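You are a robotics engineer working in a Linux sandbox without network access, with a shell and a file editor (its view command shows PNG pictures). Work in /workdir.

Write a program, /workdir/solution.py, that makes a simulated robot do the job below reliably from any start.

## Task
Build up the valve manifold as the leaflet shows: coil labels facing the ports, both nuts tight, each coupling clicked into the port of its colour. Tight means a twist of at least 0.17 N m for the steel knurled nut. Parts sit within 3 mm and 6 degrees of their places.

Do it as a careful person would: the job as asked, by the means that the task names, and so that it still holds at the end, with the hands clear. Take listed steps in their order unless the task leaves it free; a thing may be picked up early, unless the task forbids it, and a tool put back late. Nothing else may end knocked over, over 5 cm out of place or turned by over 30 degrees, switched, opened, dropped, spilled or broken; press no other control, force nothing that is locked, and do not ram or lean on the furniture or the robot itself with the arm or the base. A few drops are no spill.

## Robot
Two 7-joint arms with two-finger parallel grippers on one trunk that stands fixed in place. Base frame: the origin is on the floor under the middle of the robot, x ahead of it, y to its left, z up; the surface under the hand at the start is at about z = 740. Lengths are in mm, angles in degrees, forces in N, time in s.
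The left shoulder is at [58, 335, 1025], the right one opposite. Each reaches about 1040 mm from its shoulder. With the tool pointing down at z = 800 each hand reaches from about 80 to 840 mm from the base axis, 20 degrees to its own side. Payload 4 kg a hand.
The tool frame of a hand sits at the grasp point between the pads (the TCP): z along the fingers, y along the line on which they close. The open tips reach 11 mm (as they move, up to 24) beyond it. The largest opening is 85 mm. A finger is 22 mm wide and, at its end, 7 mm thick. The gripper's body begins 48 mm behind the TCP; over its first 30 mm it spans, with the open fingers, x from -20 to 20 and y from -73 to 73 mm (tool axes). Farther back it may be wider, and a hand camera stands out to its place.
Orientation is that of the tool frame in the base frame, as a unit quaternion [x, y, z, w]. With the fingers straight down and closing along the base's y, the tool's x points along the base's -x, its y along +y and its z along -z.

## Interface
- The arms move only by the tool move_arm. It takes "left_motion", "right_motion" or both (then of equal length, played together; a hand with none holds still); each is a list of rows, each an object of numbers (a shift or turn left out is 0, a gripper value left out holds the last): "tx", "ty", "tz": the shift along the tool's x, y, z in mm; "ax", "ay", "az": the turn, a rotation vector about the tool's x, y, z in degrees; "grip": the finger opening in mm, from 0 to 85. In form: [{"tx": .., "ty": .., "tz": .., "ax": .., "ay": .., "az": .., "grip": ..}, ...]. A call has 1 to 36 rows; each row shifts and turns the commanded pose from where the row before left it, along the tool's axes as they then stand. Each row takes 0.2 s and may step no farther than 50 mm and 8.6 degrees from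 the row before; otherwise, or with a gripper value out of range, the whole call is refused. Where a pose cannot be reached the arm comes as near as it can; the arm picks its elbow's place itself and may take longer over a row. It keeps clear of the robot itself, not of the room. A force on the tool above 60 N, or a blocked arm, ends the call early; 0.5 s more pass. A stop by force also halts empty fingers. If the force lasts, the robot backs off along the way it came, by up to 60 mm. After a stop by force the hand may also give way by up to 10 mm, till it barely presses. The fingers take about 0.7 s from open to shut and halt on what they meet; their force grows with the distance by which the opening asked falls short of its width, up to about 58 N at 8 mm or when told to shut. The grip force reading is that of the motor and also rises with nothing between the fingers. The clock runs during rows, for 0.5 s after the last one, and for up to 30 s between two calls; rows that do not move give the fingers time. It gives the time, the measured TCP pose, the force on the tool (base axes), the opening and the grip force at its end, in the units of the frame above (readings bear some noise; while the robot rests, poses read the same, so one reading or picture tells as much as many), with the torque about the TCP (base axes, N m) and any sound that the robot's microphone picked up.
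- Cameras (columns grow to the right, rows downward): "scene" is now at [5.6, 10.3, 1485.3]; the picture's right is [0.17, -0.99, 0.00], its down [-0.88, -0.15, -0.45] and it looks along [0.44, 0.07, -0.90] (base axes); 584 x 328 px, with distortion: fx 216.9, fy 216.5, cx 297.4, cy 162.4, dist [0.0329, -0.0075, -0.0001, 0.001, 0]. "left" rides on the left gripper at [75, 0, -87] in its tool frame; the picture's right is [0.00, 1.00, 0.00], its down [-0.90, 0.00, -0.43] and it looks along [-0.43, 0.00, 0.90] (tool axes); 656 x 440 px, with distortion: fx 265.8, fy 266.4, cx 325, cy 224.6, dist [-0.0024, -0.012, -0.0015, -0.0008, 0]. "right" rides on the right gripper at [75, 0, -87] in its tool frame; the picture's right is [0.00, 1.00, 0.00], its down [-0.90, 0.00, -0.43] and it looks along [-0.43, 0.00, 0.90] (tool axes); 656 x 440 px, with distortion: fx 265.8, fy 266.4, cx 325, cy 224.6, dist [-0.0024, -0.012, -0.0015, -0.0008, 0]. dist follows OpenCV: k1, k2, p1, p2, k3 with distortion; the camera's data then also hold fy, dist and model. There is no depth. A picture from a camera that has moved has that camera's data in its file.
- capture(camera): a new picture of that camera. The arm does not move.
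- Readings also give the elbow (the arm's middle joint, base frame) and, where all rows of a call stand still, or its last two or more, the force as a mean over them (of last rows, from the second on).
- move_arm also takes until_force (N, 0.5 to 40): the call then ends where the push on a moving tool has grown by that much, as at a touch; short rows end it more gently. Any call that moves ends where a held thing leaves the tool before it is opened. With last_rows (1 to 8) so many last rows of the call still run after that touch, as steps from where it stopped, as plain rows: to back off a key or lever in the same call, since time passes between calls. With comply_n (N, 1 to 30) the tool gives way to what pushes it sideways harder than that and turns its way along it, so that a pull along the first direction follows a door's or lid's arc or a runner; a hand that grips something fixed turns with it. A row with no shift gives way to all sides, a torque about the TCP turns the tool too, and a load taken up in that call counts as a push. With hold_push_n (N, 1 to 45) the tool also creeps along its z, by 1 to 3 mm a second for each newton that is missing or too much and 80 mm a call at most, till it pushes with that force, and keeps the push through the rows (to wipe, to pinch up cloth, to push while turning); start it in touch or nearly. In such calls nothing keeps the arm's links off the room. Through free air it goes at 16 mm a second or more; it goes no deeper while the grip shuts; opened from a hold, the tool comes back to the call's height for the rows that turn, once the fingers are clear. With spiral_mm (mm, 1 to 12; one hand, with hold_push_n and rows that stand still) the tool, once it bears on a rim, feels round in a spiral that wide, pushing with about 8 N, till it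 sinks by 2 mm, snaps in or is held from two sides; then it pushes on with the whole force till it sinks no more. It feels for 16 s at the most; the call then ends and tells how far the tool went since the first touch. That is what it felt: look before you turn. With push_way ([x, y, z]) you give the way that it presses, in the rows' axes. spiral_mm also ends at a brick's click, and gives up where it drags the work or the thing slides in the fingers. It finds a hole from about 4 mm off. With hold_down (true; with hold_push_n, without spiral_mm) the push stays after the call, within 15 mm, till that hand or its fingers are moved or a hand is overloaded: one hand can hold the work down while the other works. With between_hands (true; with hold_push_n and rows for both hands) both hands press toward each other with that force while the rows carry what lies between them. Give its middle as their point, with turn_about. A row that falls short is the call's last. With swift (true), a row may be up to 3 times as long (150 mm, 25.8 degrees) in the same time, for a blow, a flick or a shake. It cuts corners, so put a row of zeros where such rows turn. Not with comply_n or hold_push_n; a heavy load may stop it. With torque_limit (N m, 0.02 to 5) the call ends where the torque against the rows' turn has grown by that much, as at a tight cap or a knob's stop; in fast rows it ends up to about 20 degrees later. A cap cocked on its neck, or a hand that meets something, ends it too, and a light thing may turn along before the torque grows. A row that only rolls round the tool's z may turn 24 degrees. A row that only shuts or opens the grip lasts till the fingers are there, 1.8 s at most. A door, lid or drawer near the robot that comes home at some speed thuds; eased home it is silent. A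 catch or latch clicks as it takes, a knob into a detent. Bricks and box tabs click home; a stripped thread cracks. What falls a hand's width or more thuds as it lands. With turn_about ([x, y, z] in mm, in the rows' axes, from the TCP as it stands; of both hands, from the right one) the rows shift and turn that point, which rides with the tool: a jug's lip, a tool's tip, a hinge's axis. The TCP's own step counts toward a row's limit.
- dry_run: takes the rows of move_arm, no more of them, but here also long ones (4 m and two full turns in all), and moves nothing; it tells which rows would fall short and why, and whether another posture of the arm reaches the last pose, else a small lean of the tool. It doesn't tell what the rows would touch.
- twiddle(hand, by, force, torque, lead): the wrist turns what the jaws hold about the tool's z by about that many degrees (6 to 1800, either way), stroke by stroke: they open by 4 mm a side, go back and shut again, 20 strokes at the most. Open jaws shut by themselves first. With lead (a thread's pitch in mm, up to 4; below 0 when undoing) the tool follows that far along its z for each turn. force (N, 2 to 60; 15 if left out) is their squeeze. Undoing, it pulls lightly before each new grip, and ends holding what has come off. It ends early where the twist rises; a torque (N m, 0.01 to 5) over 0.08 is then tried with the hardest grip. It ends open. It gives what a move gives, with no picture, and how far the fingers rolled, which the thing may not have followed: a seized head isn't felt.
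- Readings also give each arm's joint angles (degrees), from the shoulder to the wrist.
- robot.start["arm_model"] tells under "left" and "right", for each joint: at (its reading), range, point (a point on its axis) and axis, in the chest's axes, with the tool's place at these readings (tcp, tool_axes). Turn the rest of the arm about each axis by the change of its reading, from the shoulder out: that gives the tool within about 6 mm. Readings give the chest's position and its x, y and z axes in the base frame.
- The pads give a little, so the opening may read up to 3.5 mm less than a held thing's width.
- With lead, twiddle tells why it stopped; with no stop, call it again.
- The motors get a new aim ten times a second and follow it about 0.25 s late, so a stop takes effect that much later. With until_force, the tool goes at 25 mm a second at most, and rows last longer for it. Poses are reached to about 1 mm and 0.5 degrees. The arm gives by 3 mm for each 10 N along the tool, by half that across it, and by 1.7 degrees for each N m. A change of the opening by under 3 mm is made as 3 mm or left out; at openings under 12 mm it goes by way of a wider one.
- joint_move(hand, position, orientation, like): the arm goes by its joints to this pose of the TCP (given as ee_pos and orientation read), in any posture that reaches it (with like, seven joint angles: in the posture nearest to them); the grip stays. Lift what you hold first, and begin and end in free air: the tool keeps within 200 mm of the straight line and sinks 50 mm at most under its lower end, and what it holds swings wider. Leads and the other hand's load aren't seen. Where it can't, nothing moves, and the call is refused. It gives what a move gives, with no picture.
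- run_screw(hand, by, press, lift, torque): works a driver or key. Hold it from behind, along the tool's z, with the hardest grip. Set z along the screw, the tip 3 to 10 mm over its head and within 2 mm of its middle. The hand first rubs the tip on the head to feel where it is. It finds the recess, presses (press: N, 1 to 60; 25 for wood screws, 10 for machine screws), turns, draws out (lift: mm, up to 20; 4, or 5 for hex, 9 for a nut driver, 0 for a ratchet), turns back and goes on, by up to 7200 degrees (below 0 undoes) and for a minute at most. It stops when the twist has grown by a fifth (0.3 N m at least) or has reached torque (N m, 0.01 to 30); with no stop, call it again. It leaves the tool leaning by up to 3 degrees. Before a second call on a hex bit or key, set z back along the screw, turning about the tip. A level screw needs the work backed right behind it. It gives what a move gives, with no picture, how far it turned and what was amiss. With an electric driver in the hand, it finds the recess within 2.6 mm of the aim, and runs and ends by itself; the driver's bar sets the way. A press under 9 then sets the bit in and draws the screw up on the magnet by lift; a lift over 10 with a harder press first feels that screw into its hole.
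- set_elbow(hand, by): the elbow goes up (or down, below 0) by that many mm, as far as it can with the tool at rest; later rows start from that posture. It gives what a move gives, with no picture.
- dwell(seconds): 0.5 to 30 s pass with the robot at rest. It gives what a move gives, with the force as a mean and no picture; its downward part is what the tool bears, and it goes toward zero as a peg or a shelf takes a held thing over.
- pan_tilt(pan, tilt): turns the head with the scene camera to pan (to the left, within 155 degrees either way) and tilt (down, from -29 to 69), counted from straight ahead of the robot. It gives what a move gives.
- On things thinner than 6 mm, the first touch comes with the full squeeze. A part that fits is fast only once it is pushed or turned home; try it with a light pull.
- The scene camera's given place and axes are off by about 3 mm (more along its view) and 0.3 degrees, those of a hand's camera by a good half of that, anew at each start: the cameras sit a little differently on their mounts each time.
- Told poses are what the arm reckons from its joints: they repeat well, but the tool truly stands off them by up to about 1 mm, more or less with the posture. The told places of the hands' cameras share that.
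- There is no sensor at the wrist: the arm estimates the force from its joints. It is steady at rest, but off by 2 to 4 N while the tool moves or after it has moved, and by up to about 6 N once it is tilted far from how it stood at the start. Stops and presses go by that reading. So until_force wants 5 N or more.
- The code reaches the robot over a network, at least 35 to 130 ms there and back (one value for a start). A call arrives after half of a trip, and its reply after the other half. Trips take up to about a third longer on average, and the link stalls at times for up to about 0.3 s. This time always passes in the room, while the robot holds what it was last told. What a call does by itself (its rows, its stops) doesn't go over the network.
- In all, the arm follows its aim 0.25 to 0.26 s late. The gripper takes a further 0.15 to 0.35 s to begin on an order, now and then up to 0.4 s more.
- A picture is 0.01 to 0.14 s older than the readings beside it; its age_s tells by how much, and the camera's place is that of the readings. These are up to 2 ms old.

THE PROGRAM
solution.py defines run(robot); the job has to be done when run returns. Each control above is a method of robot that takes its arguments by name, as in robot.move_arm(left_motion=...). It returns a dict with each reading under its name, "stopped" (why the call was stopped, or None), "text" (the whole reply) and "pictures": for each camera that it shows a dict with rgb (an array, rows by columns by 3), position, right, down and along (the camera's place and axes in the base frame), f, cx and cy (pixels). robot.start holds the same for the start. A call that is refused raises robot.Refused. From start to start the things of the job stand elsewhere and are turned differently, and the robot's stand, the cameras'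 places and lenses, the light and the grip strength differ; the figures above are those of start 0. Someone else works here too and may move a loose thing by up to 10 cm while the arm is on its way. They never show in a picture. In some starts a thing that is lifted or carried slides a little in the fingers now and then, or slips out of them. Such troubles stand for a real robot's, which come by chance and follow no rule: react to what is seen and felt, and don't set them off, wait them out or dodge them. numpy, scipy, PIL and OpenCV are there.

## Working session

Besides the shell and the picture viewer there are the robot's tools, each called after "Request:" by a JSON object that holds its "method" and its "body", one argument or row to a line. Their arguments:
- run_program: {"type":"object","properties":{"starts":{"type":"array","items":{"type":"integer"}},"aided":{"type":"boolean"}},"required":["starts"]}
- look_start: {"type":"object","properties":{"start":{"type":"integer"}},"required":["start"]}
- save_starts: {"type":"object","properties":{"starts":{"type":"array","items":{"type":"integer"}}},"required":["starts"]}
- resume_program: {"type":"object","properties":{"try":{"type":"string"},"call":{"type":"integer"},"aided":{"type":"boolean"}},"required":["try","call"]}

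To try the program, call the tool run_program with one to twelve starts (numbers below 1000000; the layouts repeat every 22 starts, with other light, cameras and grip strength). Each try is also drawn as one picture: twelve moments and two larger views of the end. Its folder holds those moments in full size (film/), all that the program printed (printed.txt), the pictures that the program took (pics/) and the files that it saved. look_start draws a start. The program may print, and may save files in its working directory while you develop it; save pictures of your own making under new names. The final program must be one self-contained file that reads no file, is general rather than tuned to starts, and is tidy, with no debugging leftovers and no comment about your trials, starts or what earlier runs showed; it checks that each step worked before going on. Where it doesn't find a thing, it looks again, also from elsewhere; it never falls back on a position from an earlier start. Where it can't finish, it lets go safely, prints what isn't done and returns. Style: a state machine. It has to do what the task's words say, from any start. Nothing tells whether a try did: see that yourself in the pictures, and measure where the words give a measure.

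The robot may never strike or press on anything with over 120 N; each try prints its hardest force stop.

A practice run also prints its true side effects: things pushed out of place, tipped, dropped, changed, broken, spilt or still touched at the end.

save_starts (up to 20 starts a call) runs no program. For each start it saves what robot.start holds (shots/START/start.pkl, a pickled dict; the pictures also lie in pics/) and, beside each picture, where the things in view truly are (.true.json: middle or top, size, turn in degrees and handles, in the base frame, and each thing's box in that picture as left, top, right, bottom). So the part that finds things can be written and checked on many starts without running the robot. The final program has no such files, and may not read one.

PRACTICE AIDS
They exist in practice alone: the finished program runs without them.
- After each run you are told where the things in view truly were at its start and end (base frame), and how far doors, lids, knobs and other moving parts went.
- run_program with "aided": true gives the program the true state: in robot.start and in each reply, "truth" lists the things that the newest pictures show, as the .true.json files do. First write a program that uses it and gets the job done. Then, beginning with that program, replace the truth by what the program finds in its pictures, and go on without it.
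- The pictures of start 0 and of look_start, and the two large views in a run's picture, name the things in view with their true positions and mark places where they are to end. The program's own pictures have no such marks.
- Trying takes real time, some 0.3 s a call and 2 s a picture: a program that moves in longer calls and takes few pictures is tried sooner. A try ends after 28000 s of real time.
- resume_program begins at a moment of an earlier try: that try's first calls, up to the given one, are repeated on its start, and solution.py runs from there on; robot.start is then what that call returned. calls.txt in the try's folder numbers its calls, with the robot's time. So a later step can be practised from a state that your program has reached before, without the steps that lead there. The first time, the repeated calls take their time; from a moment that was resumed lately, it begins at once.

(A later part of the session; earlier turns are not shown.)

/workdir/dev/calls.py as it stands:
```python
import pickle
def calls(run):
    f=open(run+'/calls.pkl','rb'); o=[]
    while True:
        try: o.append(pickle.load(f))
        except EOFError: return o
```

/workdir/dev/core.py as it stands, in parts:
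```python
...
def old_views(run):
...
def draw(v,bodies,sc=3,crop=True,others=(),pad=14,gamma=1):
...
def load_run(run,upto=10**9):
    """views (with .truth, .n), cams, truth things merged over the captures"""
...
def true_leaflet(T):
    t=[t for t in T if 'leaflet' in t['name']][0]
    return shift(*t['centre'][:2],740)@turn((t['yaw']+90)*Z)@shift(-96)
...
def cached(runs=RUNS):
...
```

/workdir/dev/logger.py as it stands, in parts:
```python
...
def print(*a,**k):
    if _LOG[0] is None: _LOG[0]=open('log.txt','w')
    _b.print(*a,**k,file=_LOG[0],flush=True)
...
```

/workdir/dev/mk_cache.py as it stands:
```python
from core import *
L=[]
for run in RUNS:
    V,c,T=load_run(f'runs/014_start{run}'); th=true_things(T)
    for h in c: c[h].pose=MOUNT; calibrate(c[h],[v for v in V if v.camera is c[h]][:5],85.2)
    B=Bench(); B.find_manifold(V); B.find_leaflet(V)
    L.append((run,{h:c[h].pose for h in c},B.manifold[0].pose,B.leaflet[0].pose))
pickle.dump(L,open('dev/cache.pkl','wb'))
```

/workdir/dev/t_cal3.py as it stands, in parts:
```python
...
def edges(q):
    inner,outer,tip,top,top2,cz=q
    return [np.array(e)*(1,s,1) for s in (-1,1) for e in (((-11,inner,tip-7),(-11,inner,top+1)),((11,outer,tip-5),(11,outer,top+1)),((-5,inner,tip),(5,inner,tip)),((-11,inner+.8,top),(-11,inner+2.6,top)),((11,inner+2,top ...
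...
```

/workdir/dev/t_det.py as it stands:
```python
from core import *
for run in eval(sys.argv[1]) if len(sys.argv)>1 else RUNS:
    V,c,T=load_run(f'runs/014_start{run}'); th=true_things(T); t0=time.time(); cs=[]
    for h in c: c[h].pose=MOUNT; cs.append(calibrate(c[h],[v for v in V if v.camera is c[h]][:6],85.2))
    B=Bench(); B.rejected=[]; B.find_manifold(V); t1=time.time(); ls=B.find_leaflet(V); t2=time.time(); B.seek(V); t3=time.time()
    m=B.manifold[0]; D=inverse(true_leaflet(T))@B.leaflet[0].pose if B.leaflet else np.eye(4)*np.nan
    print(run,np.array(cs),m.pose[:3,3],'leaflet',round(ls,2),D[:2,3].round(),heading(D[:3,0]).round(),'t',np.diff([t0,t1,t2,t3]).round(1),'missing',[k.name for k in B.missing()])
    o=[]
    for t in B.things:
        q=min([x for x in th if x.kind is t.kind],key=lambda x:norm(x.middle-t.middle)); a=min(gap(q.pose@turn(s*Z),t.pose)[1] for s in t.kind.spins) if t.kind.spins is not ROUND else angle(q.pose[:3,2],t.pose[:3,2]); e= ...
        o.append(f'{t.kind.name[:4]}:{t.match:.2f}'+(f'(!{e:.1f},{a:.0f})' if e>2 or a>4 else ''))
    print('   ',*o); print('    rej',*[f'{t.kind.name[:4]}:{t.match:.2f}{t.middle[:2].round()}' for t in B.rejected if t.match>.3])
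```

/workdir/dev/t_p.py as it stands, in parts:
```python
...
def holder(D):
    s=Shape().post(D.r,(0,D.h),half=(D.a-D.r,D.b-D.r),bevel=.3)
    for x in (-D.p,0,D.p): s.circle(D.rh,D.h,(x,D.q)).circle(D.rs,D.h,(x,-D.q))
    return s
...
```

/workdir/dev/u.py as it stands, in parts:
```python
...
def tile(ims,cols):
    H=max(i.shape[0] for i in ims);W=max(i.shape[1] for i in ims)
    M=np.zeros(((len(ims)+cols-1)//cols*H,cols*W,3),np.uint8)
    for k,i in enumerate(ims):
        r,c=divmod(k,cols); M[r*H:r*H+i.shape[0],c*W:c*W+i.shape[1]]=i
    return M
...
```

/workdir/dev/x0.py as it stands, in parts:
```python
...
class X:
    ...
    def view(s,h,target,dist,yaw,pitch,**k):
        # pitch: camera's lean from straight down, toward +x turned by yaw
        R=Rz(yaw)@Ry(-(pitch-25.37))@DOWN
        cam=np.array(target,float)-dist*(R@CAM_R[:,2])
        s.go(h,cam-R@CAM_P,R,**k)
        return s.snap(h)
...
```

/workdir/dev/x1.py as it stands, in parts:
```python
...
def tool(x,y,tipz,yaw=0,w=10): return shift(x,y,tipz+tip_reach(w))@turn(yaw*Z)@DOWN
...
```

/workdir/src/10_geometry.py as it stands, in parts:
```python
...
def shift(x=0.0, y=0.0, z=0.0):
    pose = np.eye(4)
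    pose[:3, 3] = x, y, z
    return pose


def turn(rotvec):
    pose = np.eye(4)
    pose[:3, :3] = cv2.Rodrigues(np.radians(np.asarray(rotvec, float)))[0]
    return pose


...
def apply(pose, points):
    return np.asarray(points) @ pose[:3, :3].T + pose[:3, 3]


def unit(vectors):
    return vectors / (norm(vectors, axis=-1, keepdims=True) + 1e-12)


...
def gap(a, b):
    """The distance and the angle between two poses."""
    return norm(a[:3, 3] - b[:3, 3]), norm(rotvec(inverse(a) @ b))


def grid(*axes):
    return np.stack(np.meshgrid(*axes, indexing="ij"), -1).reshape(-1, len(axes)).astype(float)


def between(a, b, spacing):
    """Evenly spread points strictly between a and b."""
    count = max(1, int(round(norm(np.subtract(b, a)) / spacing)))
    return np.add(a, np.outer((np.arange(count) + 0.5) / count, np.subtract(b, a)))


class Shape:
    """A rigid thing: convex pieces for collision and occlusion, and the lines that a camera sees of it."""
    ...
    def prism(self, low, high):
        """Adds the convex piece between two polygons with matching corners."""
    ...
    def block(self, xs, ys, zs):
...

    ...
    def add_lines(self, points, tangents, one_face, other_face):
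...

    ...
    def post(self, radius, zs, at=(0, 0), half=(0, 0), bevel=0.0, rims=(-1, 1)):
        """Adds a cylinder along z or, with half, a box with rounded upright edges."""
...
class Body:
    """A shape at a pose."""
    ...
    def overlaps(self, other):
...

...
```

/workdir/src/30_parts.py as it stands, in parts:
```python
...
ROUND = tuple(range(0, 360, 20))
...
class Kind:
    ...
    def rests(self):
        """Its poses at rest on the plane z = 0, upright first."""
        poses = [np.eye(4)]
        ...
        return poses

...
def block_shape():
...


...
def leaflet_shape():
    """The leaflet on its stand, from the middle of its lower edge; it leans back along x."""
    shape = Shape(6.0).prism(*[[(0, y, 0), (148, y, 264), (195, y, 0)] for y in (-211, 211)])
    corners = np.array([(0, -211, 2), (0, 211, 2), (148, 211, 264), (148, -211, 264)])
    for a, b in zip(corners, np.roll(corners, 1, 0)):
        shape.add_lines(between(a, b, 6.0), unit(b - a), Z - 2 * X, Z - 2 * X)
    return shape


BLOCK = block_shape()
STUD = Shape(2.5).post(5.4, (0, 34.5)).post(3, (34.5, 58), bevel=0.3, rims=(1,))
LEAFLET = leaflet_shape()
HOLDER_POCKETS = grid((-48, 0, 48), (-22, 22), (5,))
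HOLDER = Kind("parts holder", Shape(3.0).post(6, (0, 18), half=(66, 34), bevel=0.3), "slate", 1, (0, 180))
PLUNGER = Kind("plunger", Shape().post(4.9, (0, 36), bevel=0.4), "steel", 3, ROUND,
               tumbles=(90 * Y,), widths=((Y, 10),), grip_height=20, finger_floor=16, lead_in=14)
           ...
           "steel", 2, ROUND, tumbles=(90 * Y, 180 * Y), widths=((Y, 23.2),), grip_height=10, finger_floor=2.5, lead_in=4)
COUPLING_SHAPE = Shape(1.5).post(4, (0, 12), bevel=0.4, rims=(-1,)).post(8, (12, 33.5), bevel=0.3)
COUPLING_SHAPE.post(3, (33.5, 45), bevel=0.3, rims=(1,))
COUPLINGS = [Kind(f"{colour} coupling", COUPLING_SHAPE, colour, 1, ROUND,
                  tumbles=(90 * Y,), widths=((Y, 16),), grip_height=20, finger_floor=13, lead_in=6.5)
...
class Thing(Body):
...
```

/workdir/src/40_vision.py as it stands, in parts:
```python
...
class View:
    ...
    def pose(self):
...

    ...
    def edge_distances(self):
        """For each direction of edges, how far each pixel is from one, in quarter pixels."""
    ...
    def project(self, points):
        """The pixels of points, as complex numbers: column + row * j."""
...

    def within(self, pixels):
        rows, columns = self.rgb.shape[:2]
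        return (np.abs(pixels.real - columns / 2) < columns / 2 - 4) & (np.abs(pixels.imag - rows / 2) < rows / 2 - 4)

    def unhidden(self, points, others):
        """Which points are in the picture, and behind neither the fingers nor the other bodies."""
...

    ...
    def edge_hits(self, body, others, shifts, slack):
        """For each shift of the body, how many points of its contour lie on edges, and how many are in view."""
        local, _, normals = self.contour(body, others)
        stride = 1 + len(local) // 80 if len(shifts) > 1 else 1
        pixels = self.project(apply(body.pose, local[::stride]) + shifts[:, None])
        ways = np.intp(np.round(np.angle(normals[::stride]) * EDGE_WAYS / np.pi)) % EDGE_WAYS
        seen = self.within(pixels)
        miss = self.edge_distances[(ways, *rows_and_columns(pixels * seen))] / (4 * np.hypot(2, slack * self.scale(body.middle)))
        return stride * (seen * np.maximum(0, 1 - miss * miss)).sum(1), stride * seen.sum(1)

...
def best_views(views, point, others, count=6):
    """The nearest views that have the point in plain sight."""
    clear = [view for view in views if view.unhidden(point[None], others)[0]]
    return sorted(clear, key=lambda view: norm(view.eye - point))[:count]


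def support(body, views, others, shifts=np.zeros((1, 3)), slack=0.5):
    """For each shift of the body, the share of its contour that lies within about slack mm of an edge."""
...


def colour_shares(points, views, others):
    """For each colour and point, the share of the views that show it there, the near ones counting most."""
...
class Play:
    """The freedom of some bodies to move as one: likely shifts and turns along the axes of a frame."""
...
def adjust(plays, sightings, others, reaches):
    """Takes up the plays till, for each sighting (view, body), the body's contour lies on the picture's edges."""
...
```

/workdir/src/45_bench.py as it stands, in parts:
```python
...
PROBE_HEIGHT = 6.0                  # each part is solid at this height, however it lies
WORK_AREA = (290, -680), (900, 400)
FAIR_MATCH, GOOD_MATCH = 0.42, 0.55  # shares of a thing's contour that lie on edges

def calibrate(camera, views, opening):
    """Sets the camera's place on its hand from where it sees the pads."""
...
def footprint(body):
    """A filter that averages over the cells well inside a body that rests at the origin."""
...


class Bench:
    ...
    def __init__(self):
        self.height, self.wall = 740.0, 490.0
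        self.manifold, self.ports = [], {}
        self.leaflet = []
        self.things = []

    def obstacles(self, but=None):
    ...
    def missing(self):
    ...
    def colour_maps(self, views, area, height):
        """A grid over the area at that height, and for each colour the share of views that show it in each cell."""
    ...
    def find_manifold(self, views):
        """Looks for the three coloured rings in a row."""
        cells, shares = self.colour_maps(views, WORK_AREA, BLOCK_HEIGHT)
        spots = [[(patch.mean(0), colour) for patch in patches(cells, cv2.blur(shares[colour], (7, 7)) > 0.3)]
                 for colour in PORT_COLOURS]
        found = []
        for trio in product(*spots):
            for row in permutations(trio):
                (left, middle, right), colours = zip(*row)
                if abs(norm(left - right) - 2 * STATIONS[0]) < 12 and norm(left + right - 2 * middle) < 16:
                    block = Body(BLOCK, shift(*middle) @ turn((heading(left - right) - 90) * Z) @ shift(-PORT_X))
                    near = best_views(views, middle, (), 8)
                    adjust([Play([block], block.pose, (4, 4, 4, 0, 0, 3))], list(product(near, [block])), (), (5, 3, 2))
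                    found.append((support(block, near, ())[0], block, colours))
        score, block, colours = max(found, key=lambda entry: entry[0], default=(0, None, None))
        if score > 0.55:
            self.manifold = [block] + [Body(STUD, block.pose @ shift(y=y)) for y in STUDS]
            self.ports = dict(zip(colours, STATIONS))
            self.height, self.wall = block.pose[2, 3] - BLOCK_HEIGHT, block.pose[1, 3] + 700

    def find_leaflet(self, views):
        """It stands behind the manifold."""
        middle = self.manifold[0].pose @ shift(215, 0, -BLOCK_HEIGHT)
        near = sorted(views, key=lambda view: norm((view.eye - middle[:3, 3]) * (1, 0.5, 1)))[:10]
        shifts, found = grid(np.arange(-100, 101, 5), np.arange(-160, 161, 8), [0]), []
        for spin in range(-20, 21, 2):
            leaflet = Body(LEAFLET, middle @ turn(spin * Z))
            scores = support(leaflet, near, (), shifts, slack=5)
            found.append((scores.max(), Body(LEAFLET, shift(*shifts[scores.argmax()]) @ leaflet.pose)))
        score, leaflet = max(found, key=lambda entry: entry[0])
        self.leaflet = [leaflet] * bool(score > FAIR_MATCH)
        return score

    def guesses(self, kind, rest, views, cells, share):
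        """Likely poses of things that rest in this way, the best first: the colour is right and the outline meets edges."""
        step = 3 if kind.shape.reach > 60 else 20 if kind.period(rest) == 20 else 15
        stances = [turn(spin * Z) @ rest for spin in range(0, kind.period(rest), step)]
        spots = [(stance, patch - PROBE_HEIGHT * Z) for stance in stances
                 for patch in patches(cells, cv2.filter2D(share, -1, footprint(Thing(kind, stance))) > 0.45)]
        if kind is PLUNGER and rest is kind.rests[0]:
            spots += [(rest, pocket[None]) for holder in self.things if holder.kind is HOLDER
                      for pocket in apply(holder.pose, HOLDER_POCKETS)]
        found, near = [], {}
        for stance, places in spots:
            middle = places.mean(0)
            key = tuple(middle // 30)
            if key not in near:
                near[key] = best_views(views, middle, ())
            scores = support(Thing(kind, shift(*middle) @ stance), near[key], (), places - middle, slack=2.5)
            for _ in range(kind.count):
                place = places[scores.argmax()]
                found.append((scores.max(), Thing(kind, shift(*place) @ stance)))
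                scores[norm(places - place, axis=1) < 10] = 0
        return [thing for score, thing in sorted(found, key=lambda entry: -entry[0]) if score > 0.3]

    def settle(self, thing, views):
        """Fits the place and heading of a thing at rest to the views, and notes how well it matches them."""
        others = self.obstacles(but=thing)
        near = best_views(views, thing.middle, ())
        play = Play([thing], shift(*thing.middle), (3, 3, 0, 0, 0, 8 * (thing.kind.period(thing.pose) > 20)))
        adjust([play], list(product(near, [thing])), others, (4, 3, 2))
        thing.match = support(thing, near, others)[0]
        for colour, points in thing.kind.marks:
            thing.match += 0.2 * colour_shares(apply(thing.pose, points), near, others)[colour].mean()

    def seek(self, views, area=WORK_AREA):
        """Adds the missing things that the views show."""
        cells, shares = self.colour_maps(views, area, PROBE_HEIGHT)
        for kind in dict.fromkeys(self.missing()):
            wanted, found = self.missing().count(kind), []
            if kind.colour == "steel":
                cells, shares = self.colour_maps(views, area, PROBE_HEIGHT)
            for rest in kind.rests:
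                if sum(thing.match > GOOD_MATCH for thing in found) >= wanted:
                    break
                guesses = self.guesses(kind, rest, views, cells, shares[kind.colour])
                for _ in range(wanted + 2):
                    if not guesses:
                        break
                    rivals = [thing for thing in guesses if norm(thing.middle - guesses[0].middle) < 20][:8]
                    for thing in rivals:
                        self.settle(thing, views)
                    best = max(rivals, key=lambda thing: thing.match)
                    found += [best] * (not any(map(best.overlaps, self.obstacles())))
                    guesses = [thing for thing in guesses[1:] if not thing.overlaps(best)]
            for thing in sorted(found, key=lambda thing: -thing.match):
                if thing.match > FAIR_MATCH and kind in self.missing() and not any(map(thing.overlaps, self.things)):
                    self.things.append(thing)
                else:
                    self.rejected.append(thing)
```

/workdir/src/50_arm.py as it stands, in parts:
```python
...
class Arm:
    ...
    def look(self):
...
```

View /workdir/view/a.png

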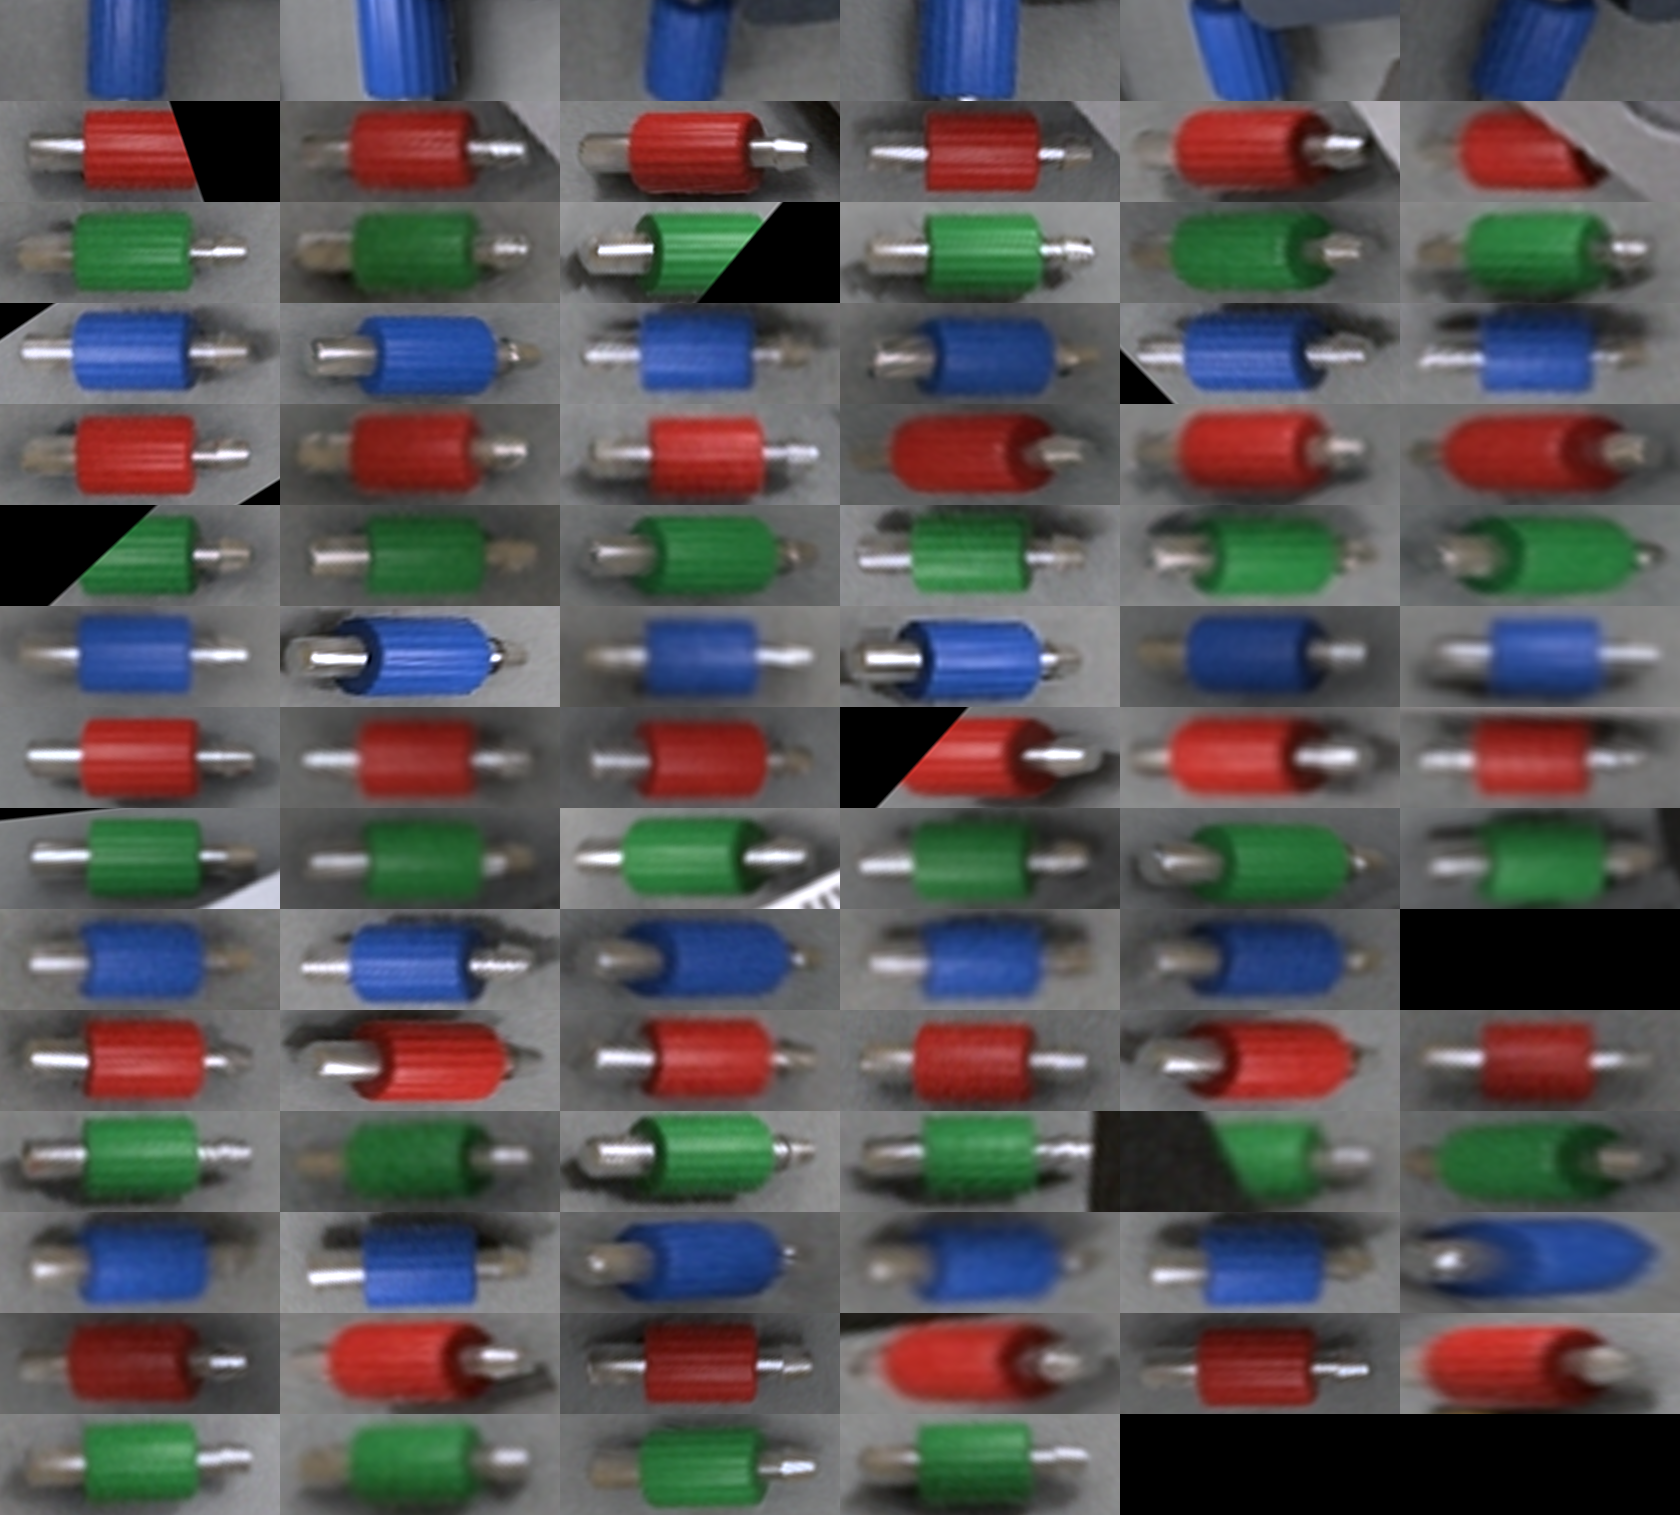

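```bash
cd /workdir
cat > dev/t_v.py <<'E'
from core import *
ims=[]
for run,V,B,th in cached((0,11,18)):
    T=load_run(f'runs/014_start{run}')[2]; print([t for t in T if 'leaflet' in t['name']])
    for v in best_views(V,apply(B.leaflet[0].pose,(0,190,0)),())[:1]+best_views(V,apply(B.leaflet[0].pose,(0,-190,0)),())[:1]: ims.append(draw(v,[Body(LEAFLET,true_leaflet(T))],1,crop=False))
V,c=old_views('runs/008_start0'); print(list(V))
for n in list(V):
    v=V[n]
    if abs(v.tool[2,2])<.9 and len(ims)<9: ims.append(cv2.resize(v.rgb[200:347,216:434,::-1],(656,440),interpolation=cv2.INTER_CUBIC))
cv2.imwrite('view/a.png',u.tile(ims,3))
E
python3 dev/t_v.py
```

```text
[{'name': 'manifold leaflet', 'centre': [888.0, -138.0, 873.0], 'size': [420.0, 193.0, 265.0], 'yaw': -92.0, 'tilt': 0, 'foot_top_z': [740.0, 1005.0]}]
[{'name': 'manifold leaflet', 'centre': [935.0, -136.0, 873.0], 'size': [420.0, 193.0, 265.0], 'yaw': -93.0, 'tilt': 0, 'foot_top_z': [740.0, 1005.0]}]
[{'name': 'manifold leaflet', 'centre': [986.0, -230.0, 873.0], 'size': [420.0, 193.0, 265.0], 'yaw': -87.0, 'tilt': 0, 'foot_top_z': [740.0, 1005.0]}]
[]
```

View /workdir/view/a.png

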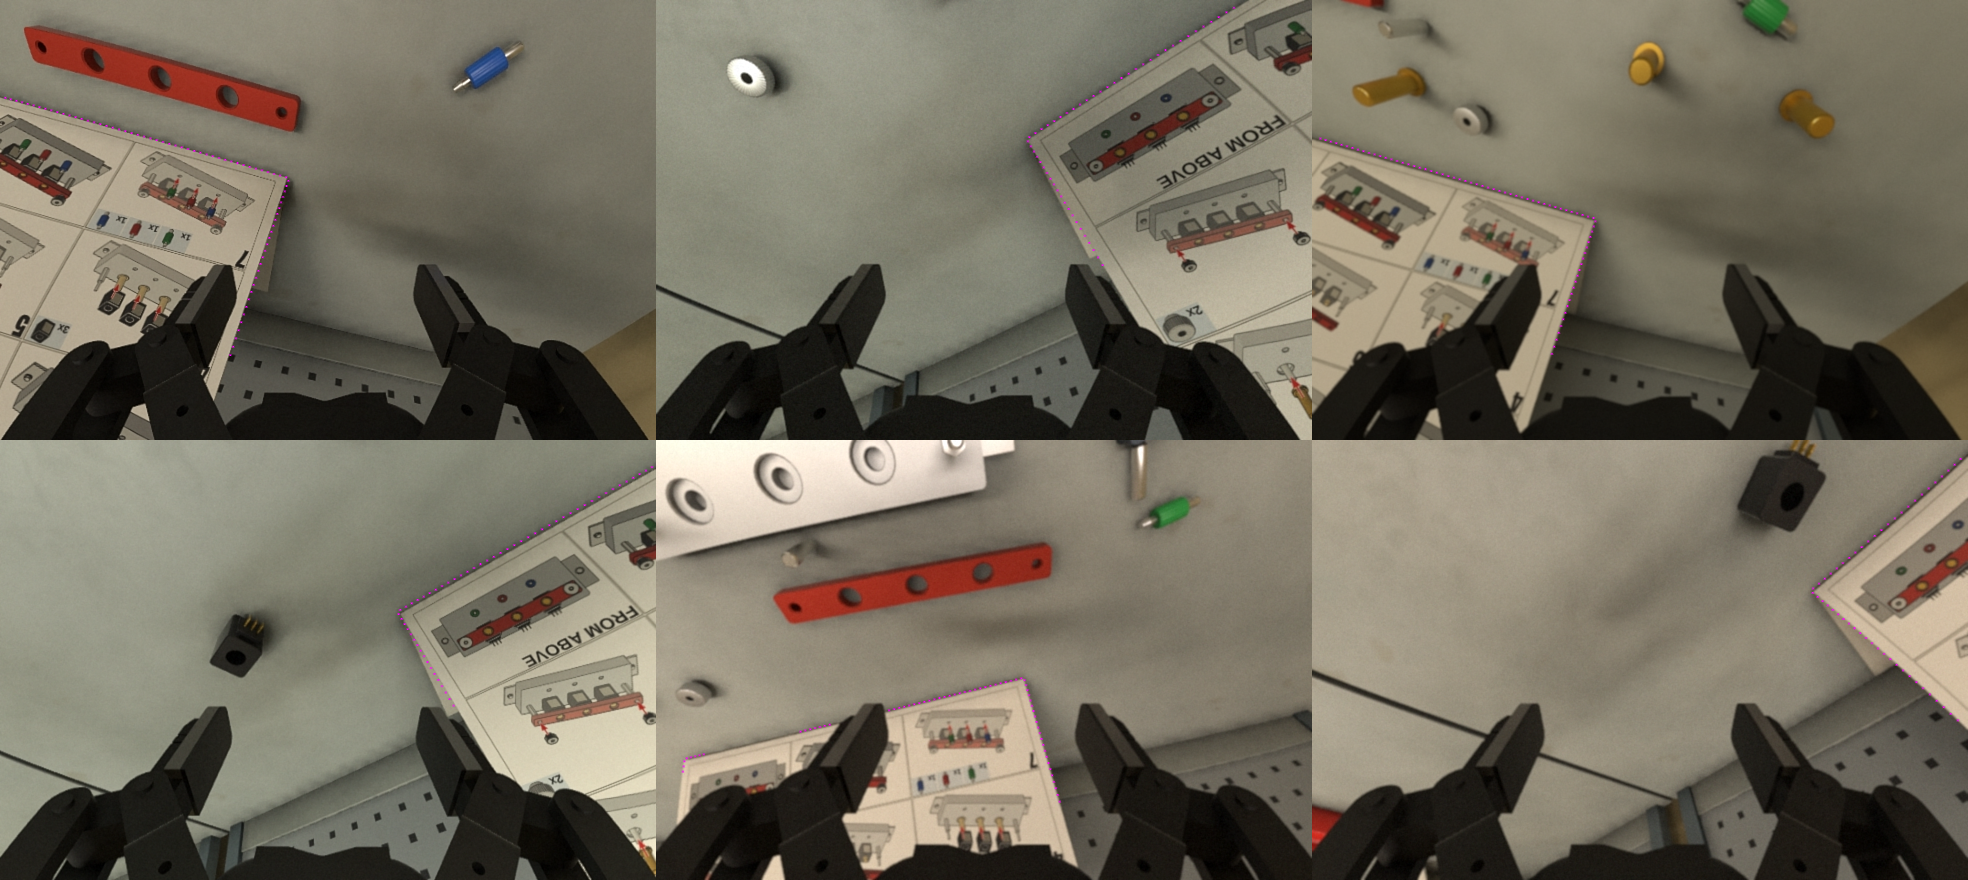

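```bash
cd /workdir && python3 - <<'E'
p='src/30_parts.py'; s=open(p).read()
a=s.index('    shape = Shape(6.0).prism'); b=s.index('BLOCK = block_shape()')
s=s[:a]+'''    shape = Shape(6.0).prism(*[[(0, y, 0), (148, y, 264), (195, y, 0)] for y in (-210, 210)])
    slope = unit(np.array([148, 0, 262]))
    for inset in (0, 8):            # the sheet's edge and the printed frame
        corners = [2 * Z + (150 + up * (150 - inset)) * slope + side * (210 - inset) * Y
                   for up, side in ((-1, -1), (-1, 1), (1, 1), (1, -1))]
        for a, b in zip(corners, np.roll(corners, 1, 0)):
            shape.add_lines(between(a, b, 6.0), unit(b - a), Z - 2 * X, Z - 2 * X)
    return shape


def coupling_shape():
    shape = Shape(1.5).post(4, (0, 12), bevel=0.4, rims=(-1,)).post(8, (12, 33.3), bevel=0.3)
    return shape.post(2.6, (33.3, 39), rims=()).post(3.2, (39, 45), bevel=0.4, rims=(1,))


'''+s[b:]
s=s.replace('''COUPLING_SHAPE = Shape(1.5).post(4, (0, 12), bevel=0.4, rims=(-1,)).post(8, (12, 33.5), bevel=0.3)
COUPLING_SHAPE.post(3, (33.5, 45), bevel=0.3, rims=(1,))
''','').replace('COUPLING_SHAPE, colour','coupling_shape(), colour')
s=s.replace('''Shape().post(4.9, (0, 36), bevel=0.4), "steel", 3, ROUND,''','''Shape().post(4.9, (2.5, 36), bevel=0.4).post(4, (0, 2.5), rims=(-1,)), "steel", 3, ROUND,
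               marks=(("black", grid((0,), (-1.5, 0, 1.5), (1,))),),''')
open(p,'w').write(s)
p='src/40_vision.py'; s=open(p).read()
s=s.replace('''    def within(self, pixels):
        rows, columns = self.rgb.shape[:2]
        return (np.abs(pixels.real - columns / 2) < columns / 2 - 4) & (np.abs(pixels.imag - rows / 2) < rows / 2 - 4)''','''    def within(self, pixels, border=4):
        row, column = np.divide(self.rgb.shape[:2], 2)
        return (np.abs(pixels.real - column) < column - border) & (np.abs(pixels.imag - row) < row - border)''')
s=s.replace("    clear = [view for view in views if view.unhidden(point[None], others)[0]]","    clear = [view for view in views if view.within(view.project(point), 15) and view.unhidden(point[None], others)[0]]")
s=s.replace("        return stride * (seen * np.maximum(0, 1 - miss * miss)).sum(1), stride * seen.sum(1)","""        weights = 1 / np.sqrt(np.bincount(ways)[ways] + 3)          # long straight sides don't outvote the ends
        weights *= len(local) / (weights.sum() + 1e-9)
        return (seen * np.maximum(0, 1 - miss * miss)) @ weights, seen @ weights""")
open(p,'w').write(s)
p='src/45_bench.py'; s=open(p).read()
s=s.replace("np.arange(-100, 101, 5), np.arange(-160, 161, 8)","np.arange(-100, 101, 3), np.arange(-160, 161, 5)").replace("range(-20, 21, 2):\n            leaflet","np.arange(-21, 21.1, 1.5):\n            leaflet").replace("shifts, slack=5)","shifts, slack=3)")
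s=s.replace("        self.leaflet = []\n","        self.leaflet = []\n        self.area = WORK_AREA\n")
s=s.replace("block.pose[1, 3] + 700\n","block.pose[1, 3] + 700\n            self.area = block.pose[:2, 3] + (-380, -520), block.pose[:2, 3] + (260, 540)\n")
s=s.replace("    def seek(self, views, area=WORK_AREA):","    def seek(self, views, area):")
open(p,'w').write(s)
E
sed -i 's/B.seek(V)/B.seek(V,B.area)/' dev/t_det.py
cat > dev/det2.sh <<'E'
(timeout 280 python3 -u dev/t_det.py "[0,2,3,5,7,9]" > /tmp/a.txt 2>&1 & timeout 280 python3 -u dev/t_det.py "[10,11,12,18,20,21]" > /tmp/b.txt 2>&1; wait); cat /tmp/a.txt /tmp/b.txt | grep -v '^ *rej$' | sed -E 's/(part|clam|coil|core):[01]\.[0-9]+ //g; s/\[0\.9.*leaflet/leaflet/' | cut -c1-220
E
bash dev/det2.sh
```

```text
0 leaflet 0.91 [-0. -0.] 1.0 t [2.1 3.  9.4] missing []
    gree:0.58 red :0.59 blue:0.61(!0.7,178) nut:0.73 nut:0.72 plun:0.68 plun:0.64 plun:0.55
    rej clam:0.31[723. -34.]
2 leaflet 0.89 [-1.  0.] -1.0 t [ 2.3  3.6 10.5] missing []
    gree:0.59 red :0.67 blue:0.65(!0.8,91) nut:0.76 nut:0.67 plun:0.75 plun:0.69 plun:0.69
3 leaflet 0.91 [2. 1.] 1.0 t [ 1.9  3.5 15.1] missing ['plunger']
    gree:0.54 red :0.54(!1.2,90) blue:0.58 nut:0.79 nut:0.75 plun:0.64 plun:0.55
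    rej clam:0.30[685. -33.] plun:0.32[544.  78.]
5 leaflet 0.95 [-2.  1.] -0.0 t [1.9 3.3 9.9] missing []
    gree:0.63 red :0.61(!1.4,4) blue:0.67 nut:0.73 nut:0.72 plun:0.75 plun:0.72 plun:0.67
    rej clam:0.33[ 761. -165.]
7 leaflet 0.83 [1. 1.] -1.0 t [ 1.8  3.4 10.2] missing []
    gree:0.61 red :0.60 blue:0.53 nut:0.76 nut:0.74 plun:0.64 plun:0.64 plun:0.61
9 leaflet 0.83 [ 2. -2.] 0.0 t [2.2 3.4 9.9] missing []
    gree:0.56 red :0.59 blue:0.59 nut:0.72 nut:0.63 plun:0.70 plun:0.65 plun:0.59
10 leaflet 0.89 [-2. -1.] -1.0 t [ 2.1  3.3 14.5] missing []
    gree:0.52 red :0.53(!0.8,179) blue:0.44(!1.0,8) nut:0.69 nut:0.68 plun:0.60(!2.7,0) plun:0.56 plun:0.49
    rej plun:0.31[770. -38.]
11 leaflet 0.89 [1. 2.] 0.0 t [ 2.1  3.8 15.4] missing []
    gree:0.52 red :0.58 blue:0.62 nut:0.71 nut:0.71 plun:0.74 plun:0.64 plun:0.61(!0.7,89)
    rej clam:0.30[ 669. -205.]
12 leaflet 0.92 [ 2. -1.] 1.0 t [2.2 3.1 9.1] missing []
    gree:0.59 red :0.59 blue:0.57(!0.7,179) nut:0.71 nut:0.60 plun:0.61 plun:0.61 plun:0.56
18 leaflet 0.86 [ 2. -0.] 1.0 t [ 1.9  3.3 14.6] missing []
    gree:0.55 red :0.56 blue:0.59 nut:0.71 nut:0.63 plun:0.81(!1.3,90) plun:0.56 plun:0.50
20 leaflet 0.82 [1. 2.] 1.0 t [ 1.8  3.4 10.3] missing []
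    gree:0.54 red :0.60 blue:0.58 nut:0.77 nut:0.76 plun:0.66 plun:0.62 plun:0.59
    rej clam:0.30[ 714. -229.]
21 leaflet 0.89 [4. 0.] -1.0 t [ 2.2  3.  10.1] missing []
    gree:0.49(!0.4,173) red :0.48 blue:0.46(!0.9,7) nut:0.78 nut:0.73 plun:0.66 plun:0.61 plun:0.59
    rej clam:0.31[ 816. -240.] plun:0.41[730. -91.]
```

```bash
cd /workdir && python3 dev/mk_cache.py; cat > dev/t_v.py <<'E'
from core import *
ims=[]
for run,V,B,th in cached((3,10,21)):
    B.things=th
    for t in th:
        if (run,t.kind.name) in ((3,'plunger'),(10,'plunger'),(10,'blue coupling'),(21,'blue coupling')):
            P=t.pose; B.settle(t,V); near=best_views(V,t.middle,()); print(run,t.kind.name,t.middle,gap(P,t.pose),t.match,np.array([support(t,[v],B.obstacles())[0] for v in near]),colour_shares((t.middle*(1,1,0)+746*Z)[None],V,B.obstacles(t))['steel'])
            if t.match<.53 or gap(P,t.pose)[0]>2:
                for v in near:
                    e=v.edge_distances.min(0)==0; w=copy(v); w.rgb=v.rgb.copy(); w.rgb[e]=w.rgb[e]*.6+(0,100,100); ims.append(draw(w,[t],280))
                ims+=[ims[-1]*0]*(-len(ims)%6)
cv2.imwrite('view/a.png',u.tile(ims,6))
E
python3 dev/t_v.py
```

```text
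3 plunger [389.93  42.73 758.09] (np.float64(0.2790891423970432), np.float64(0.0)) 0.6078231297920134 [0.46 0.55 0.6  0.56] [0.99]
3 plunger [605.1  247.26 763.09] (np.float64(0.2823327037488041), np.float64(0.0)) 0.579938913427517 [0.64 0.46 0.54 0.32 0.46] [0.]
3 plunger [540.48  65.45 758.09] (np.float64(0.7588873270326625), np.float64(0.0)) 0.5495822323429238 [0.2  0.54 0.45 0.6  0.52 0.6 ] [0.99]
10 plunger [755.59  52.04 758.32] (np.float64(2.4787160486463593), np.float64(0.0)) 0.5921568687721548 [0.59 0.13 0.6  0.67 0.53 0.59] [0.99]
10 plunger [ 740.45 -150.69  758.32] (np.float64(0.8841035289913312), np.float64(0.0)) 0.5702103482937397 [0.64 0.55 0.54 0.39 0.41] [0.99]
10 blue coupling [721.21 -52.24 747.99] (np.float64(1.262298801489723), np.float64(0.05396228995847145)) 0.4388612144023224 [0.39 0.34 0.46 0.26 0.58 0.4 ] [0.]
10 plunger [763.9  -50.32 758.32] (np.float64(0.9565768537894999), np.float64(0.0)) 0.48503001790442746 [0.6  0.35 0.46 0.42 0.38 0.38] [0.98]
21 blue coupling [735.15 -54.04 748.47] (np.float64(1.0617724293999165), np.float64(1.425138499830806)) 0.42642788724043934 [0.55 0.53 0.14 0.47 0.47 0.3 ] [0.]
```

View /workdir/view/a.png

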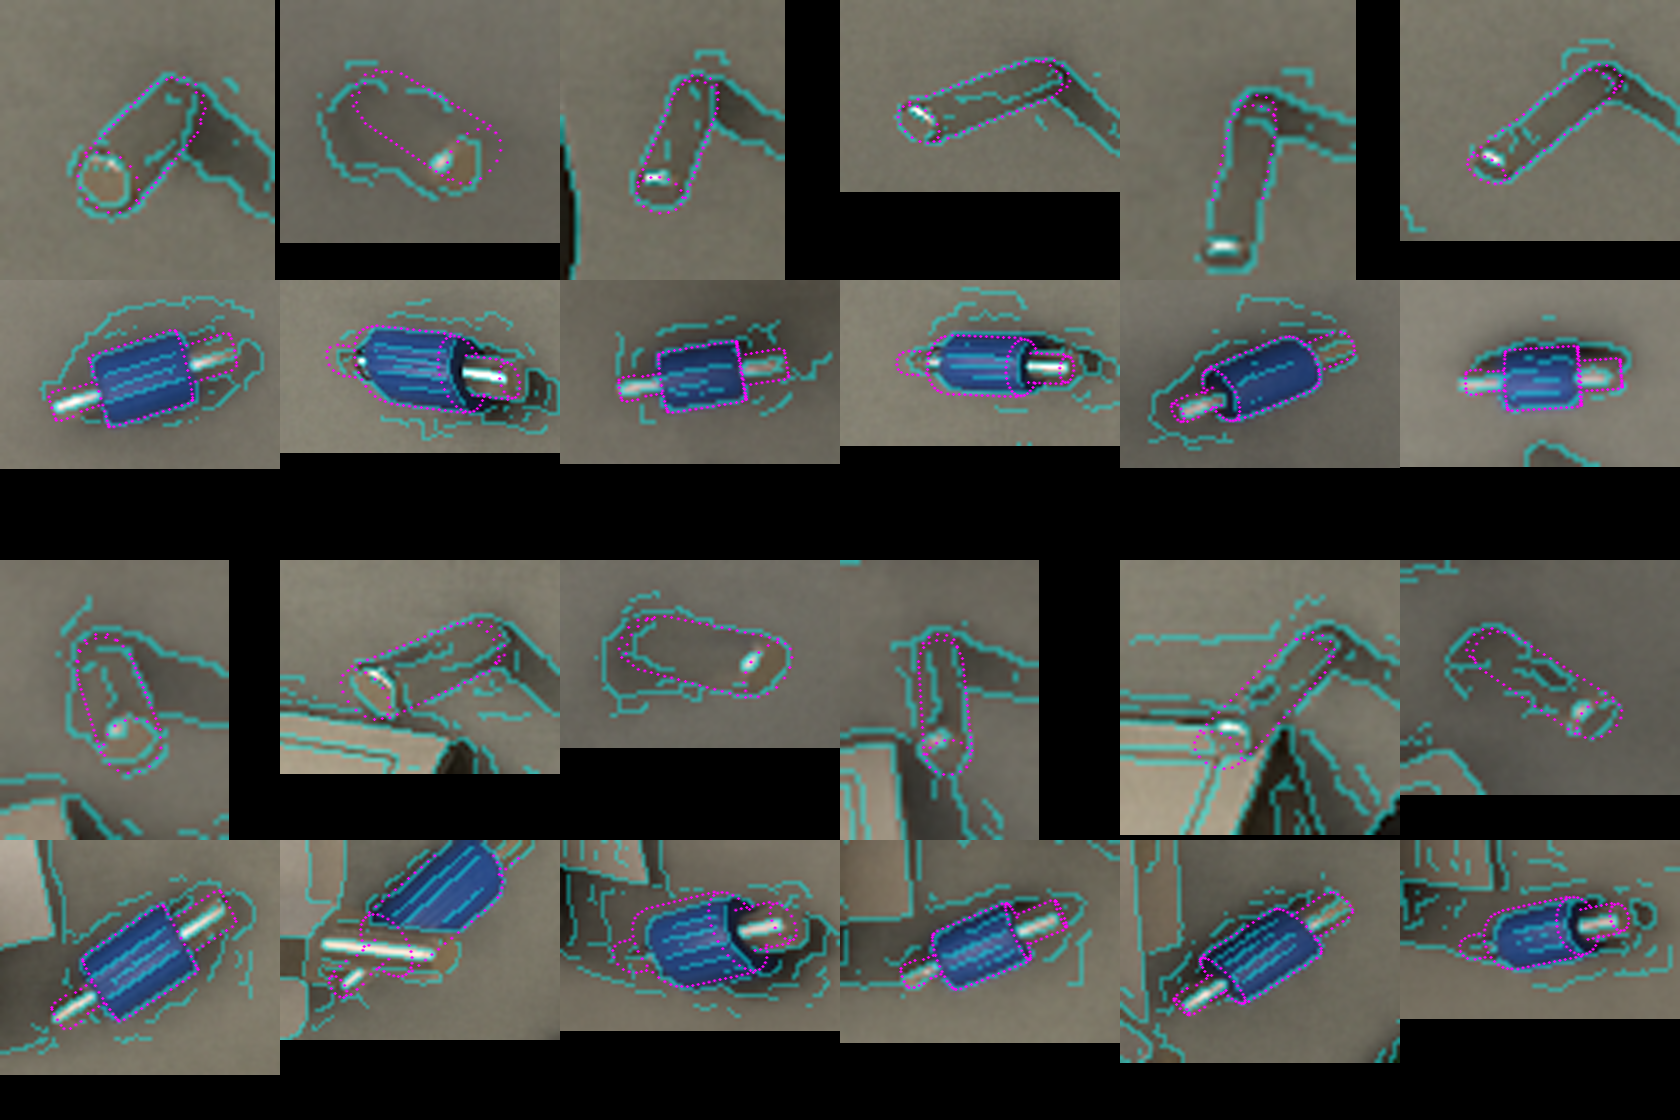

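```bash
cd /workdir && python3 - <<'E'
p='src/45_bench.py'; s=open(p).read()
a=s.index('    def guesses(')
s=s[:a]+'''    def guesses(self, kind, rest, views, cells, share):
        """Likely poses of things that rest in this way, the best first: the colour is right and the outline meets edges."""
        period, spots = kind.period(rest), []
        tiles = cells[..., 0] // 36 * 1000 + cells[..., 1] // 36
        for spin in np.linspace(0, period, max(1, period // (3 if kind.shape.reach > 60 else 15)), endpoint=False):
            stance = turn(spin * Z) @ rest
            covered = cv2.filter2D(share, -1, footprint(Thing(kind, stance))) > (0.7 if kind.colour == "steel" else 0.45)
            spots += [(stance, cells[covered & (tiles == tile)] - PROBE_HEIGHT * Z) for tile in np.unique(tiles[covered])]
        if kind is PLUNGER and rest is kind.rests[0]:
            spots += [(rest, pocket[None]) for holder in self.things if holder.kind is HOLDER
                      for pocket in apply(holder.pose, HOLDER_POCKETS)]
        near = lru_cache(None)(lambda *place: best_views(views, np.array(place), ()))
        found = []
        for stance, places in spots:
            middle = np.round(places.mean(0) / 12) * 12
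            scores = support(Thing(kind, shift(*middle) @ stance), near(*middle), (), places - middle, slack=2.5)
            found.append((scores.max(), Thing(kind, shift(*places[scores.argmax()]) @ stance)))
        return [thing for score, thing in sorted(found, key=lambda entry: -entry[0]) if score > 0.3]

    def settle(self, thing, views):
        """Fits the place and heading of a thing at rest to the views, and notes how well it matches them.

        The arms' reckonings differ a little, so it is fitted for each camera by itself, the nearer one last."""
        others, near, matches = self.obstacles(but=thing), best_views(views, thing.middle, ()), []
        for camera in reversed(dict.fromkeys(view.camera for view in near)):
            own = [view for view in near if view.camera is camera]
            play = Play([thing], shift(*thing.middle), (3, 3, 0, 0, 0, 8 * (thing.kind.period(thing.pose) > 20)))
            adjust([play], list(product(own, [thing])), others, (4, 3, 2))
            matches += [support(thing, own, others)[0]] * len(own)
        thing.match = np.mean(matches or 0)
        for colour, points in thing.kind.marks:
            thing.match += 0.2 * colour_shares(apply(thing.pose, points), near, others)[colour].mean()

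    def candidates(self, kind, views, cells, share):
        """Things of a kind that the views seem to show, the best match first."""
        wanted, found = self.missing().count(kind), []
        for rest in kind.rests:
            guesses = self.guesses(kind, rest, views, cells, share)
            for _ in range(wanted + 3):
                if not guesses or sum(thing.match > GOOD_MATCH for thing in found) >= wanted:
                    break
                rivals = [thing for thing in guesses if norm(thing.middle - guesses[0].middle) < 20][:8]
                for thing in rivals:
                    self.settle(thing, views)
                best = max(rivals, key=lambda thing: thing.match)
                found += [best] * (not any(map(best.overlaps, self.obstacles())))
                guesses = [thing for thing in guesses[1:] if not thing.overlaps(best)]
            if sum(thing.match > GOOD_MATCH for thing in found) >= wanted:
                break
        return sorted(found, key=lambda thing: -thing.match)

    def seek(self, views, area):
        """Adds the missing things that the views show, and returns the places that are worth a closer look."""
        cells, shares = self.colour_maps(views, area, PROBE_HEIGHT)
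        doubts = []
        for kind in dict.fromkeys(self.missing()):
            if kind.colour == "steel":
                cells, shares = self.colour_maps(views, area, PROBE_HEIGHT)
            for thing in self.candidates(kind, views, cells, shares[kind.colour]):
                if kind in self.missing() and not any(map(thing.overlaps, self.things)):
                    (self.things if thing.match > FAIR_MATCH else doubts).append(thing)
        return doubts


'''
s=s.replace("0.42, 0.55  #","0.42, 0.52  #")
open(p,'w').write(s)
E
sed -i 's/B.seek(V,B.area)/B.rejected=B.seek(V,B.area)/' dev/t_det.py; bash dev/det2.sh
```

```text
0 leaflet 0.91 [-0. -0.] 1.0 t [ 2.2  3.6 17.4] missing []
    gree:0.60 red :0.58 blue:0.62 nut:0.73 nut:0.70 plun:0.65 plun:0.63 plun:0.54
2 leaflet 0.89 [-1.  0.] -1.0 t [ 2.1  3.6 17.4] missing []
    gree:0.58 red :0.67 blue:0.65(!0.6,90) nut:0.76 nut:0.65 plun:0.73 plun:0.70 plun:0.70
3 leaflet 0.91 [2. 1.] 1.0 t [ 2.   3.6 26.6] missing ['plunger']
    gree:0.54 red :0.55(!0.8,90) blue:0.58 nut:0.79 nut:0.75 plun:0.60 plun:0.56
    rej plun:0.40[ 714. -373.] plun:0.36[ 708. -376.]
5 leaflet 0.95 [-2.  1.] -0.0 t [ 2.   3.5 17.5] missing []
    gree:0.63 red :0.60 blue:0.66 nut:0.73 nut:0.72 plun:0.74 plun:0.70 plun:0.67
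7 leaflet 0.83 [1. 1.] -1.0 t [ 1.8  3.5 17.1] missing []
    gree:0.60(!1.1,180) red :0.62 blue:0.56 nut:0.76 nut:0.73 plun:0.64 plun:0.64 plun:0.63
9 leaflet 0.83 [ 2. -2.] 0.0 t [ 2.1  3.4 16.6] missing []
    gree:0.57 red :0.57 blue:0.58(!1.0,177) nut:0.72 nut:0.62 plun:0.67 plun:0.66 plun:0.61
10 leaflet 0.89 [-2. -1.] -1.0 t [ 2.2  3.5 17.5] missing []
    gree:0.52 red :0.54 blue:0.55 nut:0.69 nut:0.69 plun:0.66(!2.5,0) plun:0.59 plun:0.58
11 leaflet 0.89 [1. 2.] 0.0 t [ 2.2  3.7 26.5] missing []
    gree:0.52(!1.0,176) red :0.58 blue:0.62 nut:0.73 nut:0.70 plun:0.71 plun:0.63 plun:0.62(!1.0,86)
12 leaflet 0.92 [ 2. -1.] 1.0 t [ 2.1  3.5 16.4] missing []
    gree:0.58 red :0.60(!1.2,179) blue:0.57 nut:0.71 nut:0.60 plun:0.61 plun:0.60 plun:0.58
18 leaflet 0.86 [ 2. -0.] 1.0 t [ 2.   3.3 26.1] missing []
    gree:0.55 red :0.56 blue:0.58 nut:0.71 nut:0.63 plun:0.77(!1.1,90) plun:0.55 plun:0.50
20 leaflet 0.82 [1. 2.] 1.0 t [ 1.9  3.6 17.5] missing []
    gree:0.57 red :0.62 blue:0.60 nut:0.77 nut:0.76 plun:0.67 plun:0.67 plun:0.66
21 leaflet 0.89 [4. 0.] -1.0 t [ 2.1  3.2 16.8] missing []
    part:0.87(!2.3,0) gree:0.57 red :0.57 blue:0.58 nut:0.78 nut:0.73 plun:0.67 plun:0.62 plun:0.61
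```

```bash
cd /workdir && cat > dev/t_v.py <<'E'
from core import *
for run,V,B,th in cached((3,)):
    B.things=[t for t in th if t.kind is not PLUNGER]; B.area=B.manifold[0].pose[:2, 3] + (-380, -520), B.manifold[0].pose[:2, 3] + (260, 540)
    cells,sh=B.colour_maps(V,B.area,6)
    G=B.guesses(PLUNGER,PLUNGER.rests[0],V,cells,sh['steel'])
    for g in G[:14]: p=g.middle; B.settle(g,V); print(p,g.middle,round(g.match,2),any(map(g.overlaps,B.obstacles())))
E
python3 dev/t_v.py
```

```text
[390.18  42.03 758.09] [389.65  42.98 758.09] 0.6 False
[540.18  66.03 758.09] [540.32  65.53 758.09] 0.56 False
[605.91 247.45 763.09] [604.96 247.27 763.09] 0.56 True
[537.18  66.03 758.09] [540.14  65.71 758.09] 0.53 False
[ 708.18 -374.97  758.09] [ 708.42 -375.78  758.09] 0.37 False
[ 453.18 -122.97  758.09] [ 453.65 -124.52  758.09] 0.35 True
[600.18 111.03 758.09] [599.04 111.58 758.09] 0.36 False
[534.18 -62.97 758.09] [534.1  -61.52 758.09] 0.15 False
[ 489.18 -398.97  758.09] [ 489.62 -398.62  758.09] 0.25 False
[ 819.18 -329.97  758.09] [ 822.18 -330.35  758.09] 0.36 True
[ 504.18 -401.97  758.09] [ 503.93 -401.83  758.09] 0.26 False
[813.18  87.03 758.09] [812.04  85.17 758.09] 0.19 True
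[630.18   6.03 758.09] [631.07   3.4  758.09] 0.22 True
[ 507.18 -389.97  758.09] [ 507.15 -390.83  758.09] 0.23 False
```

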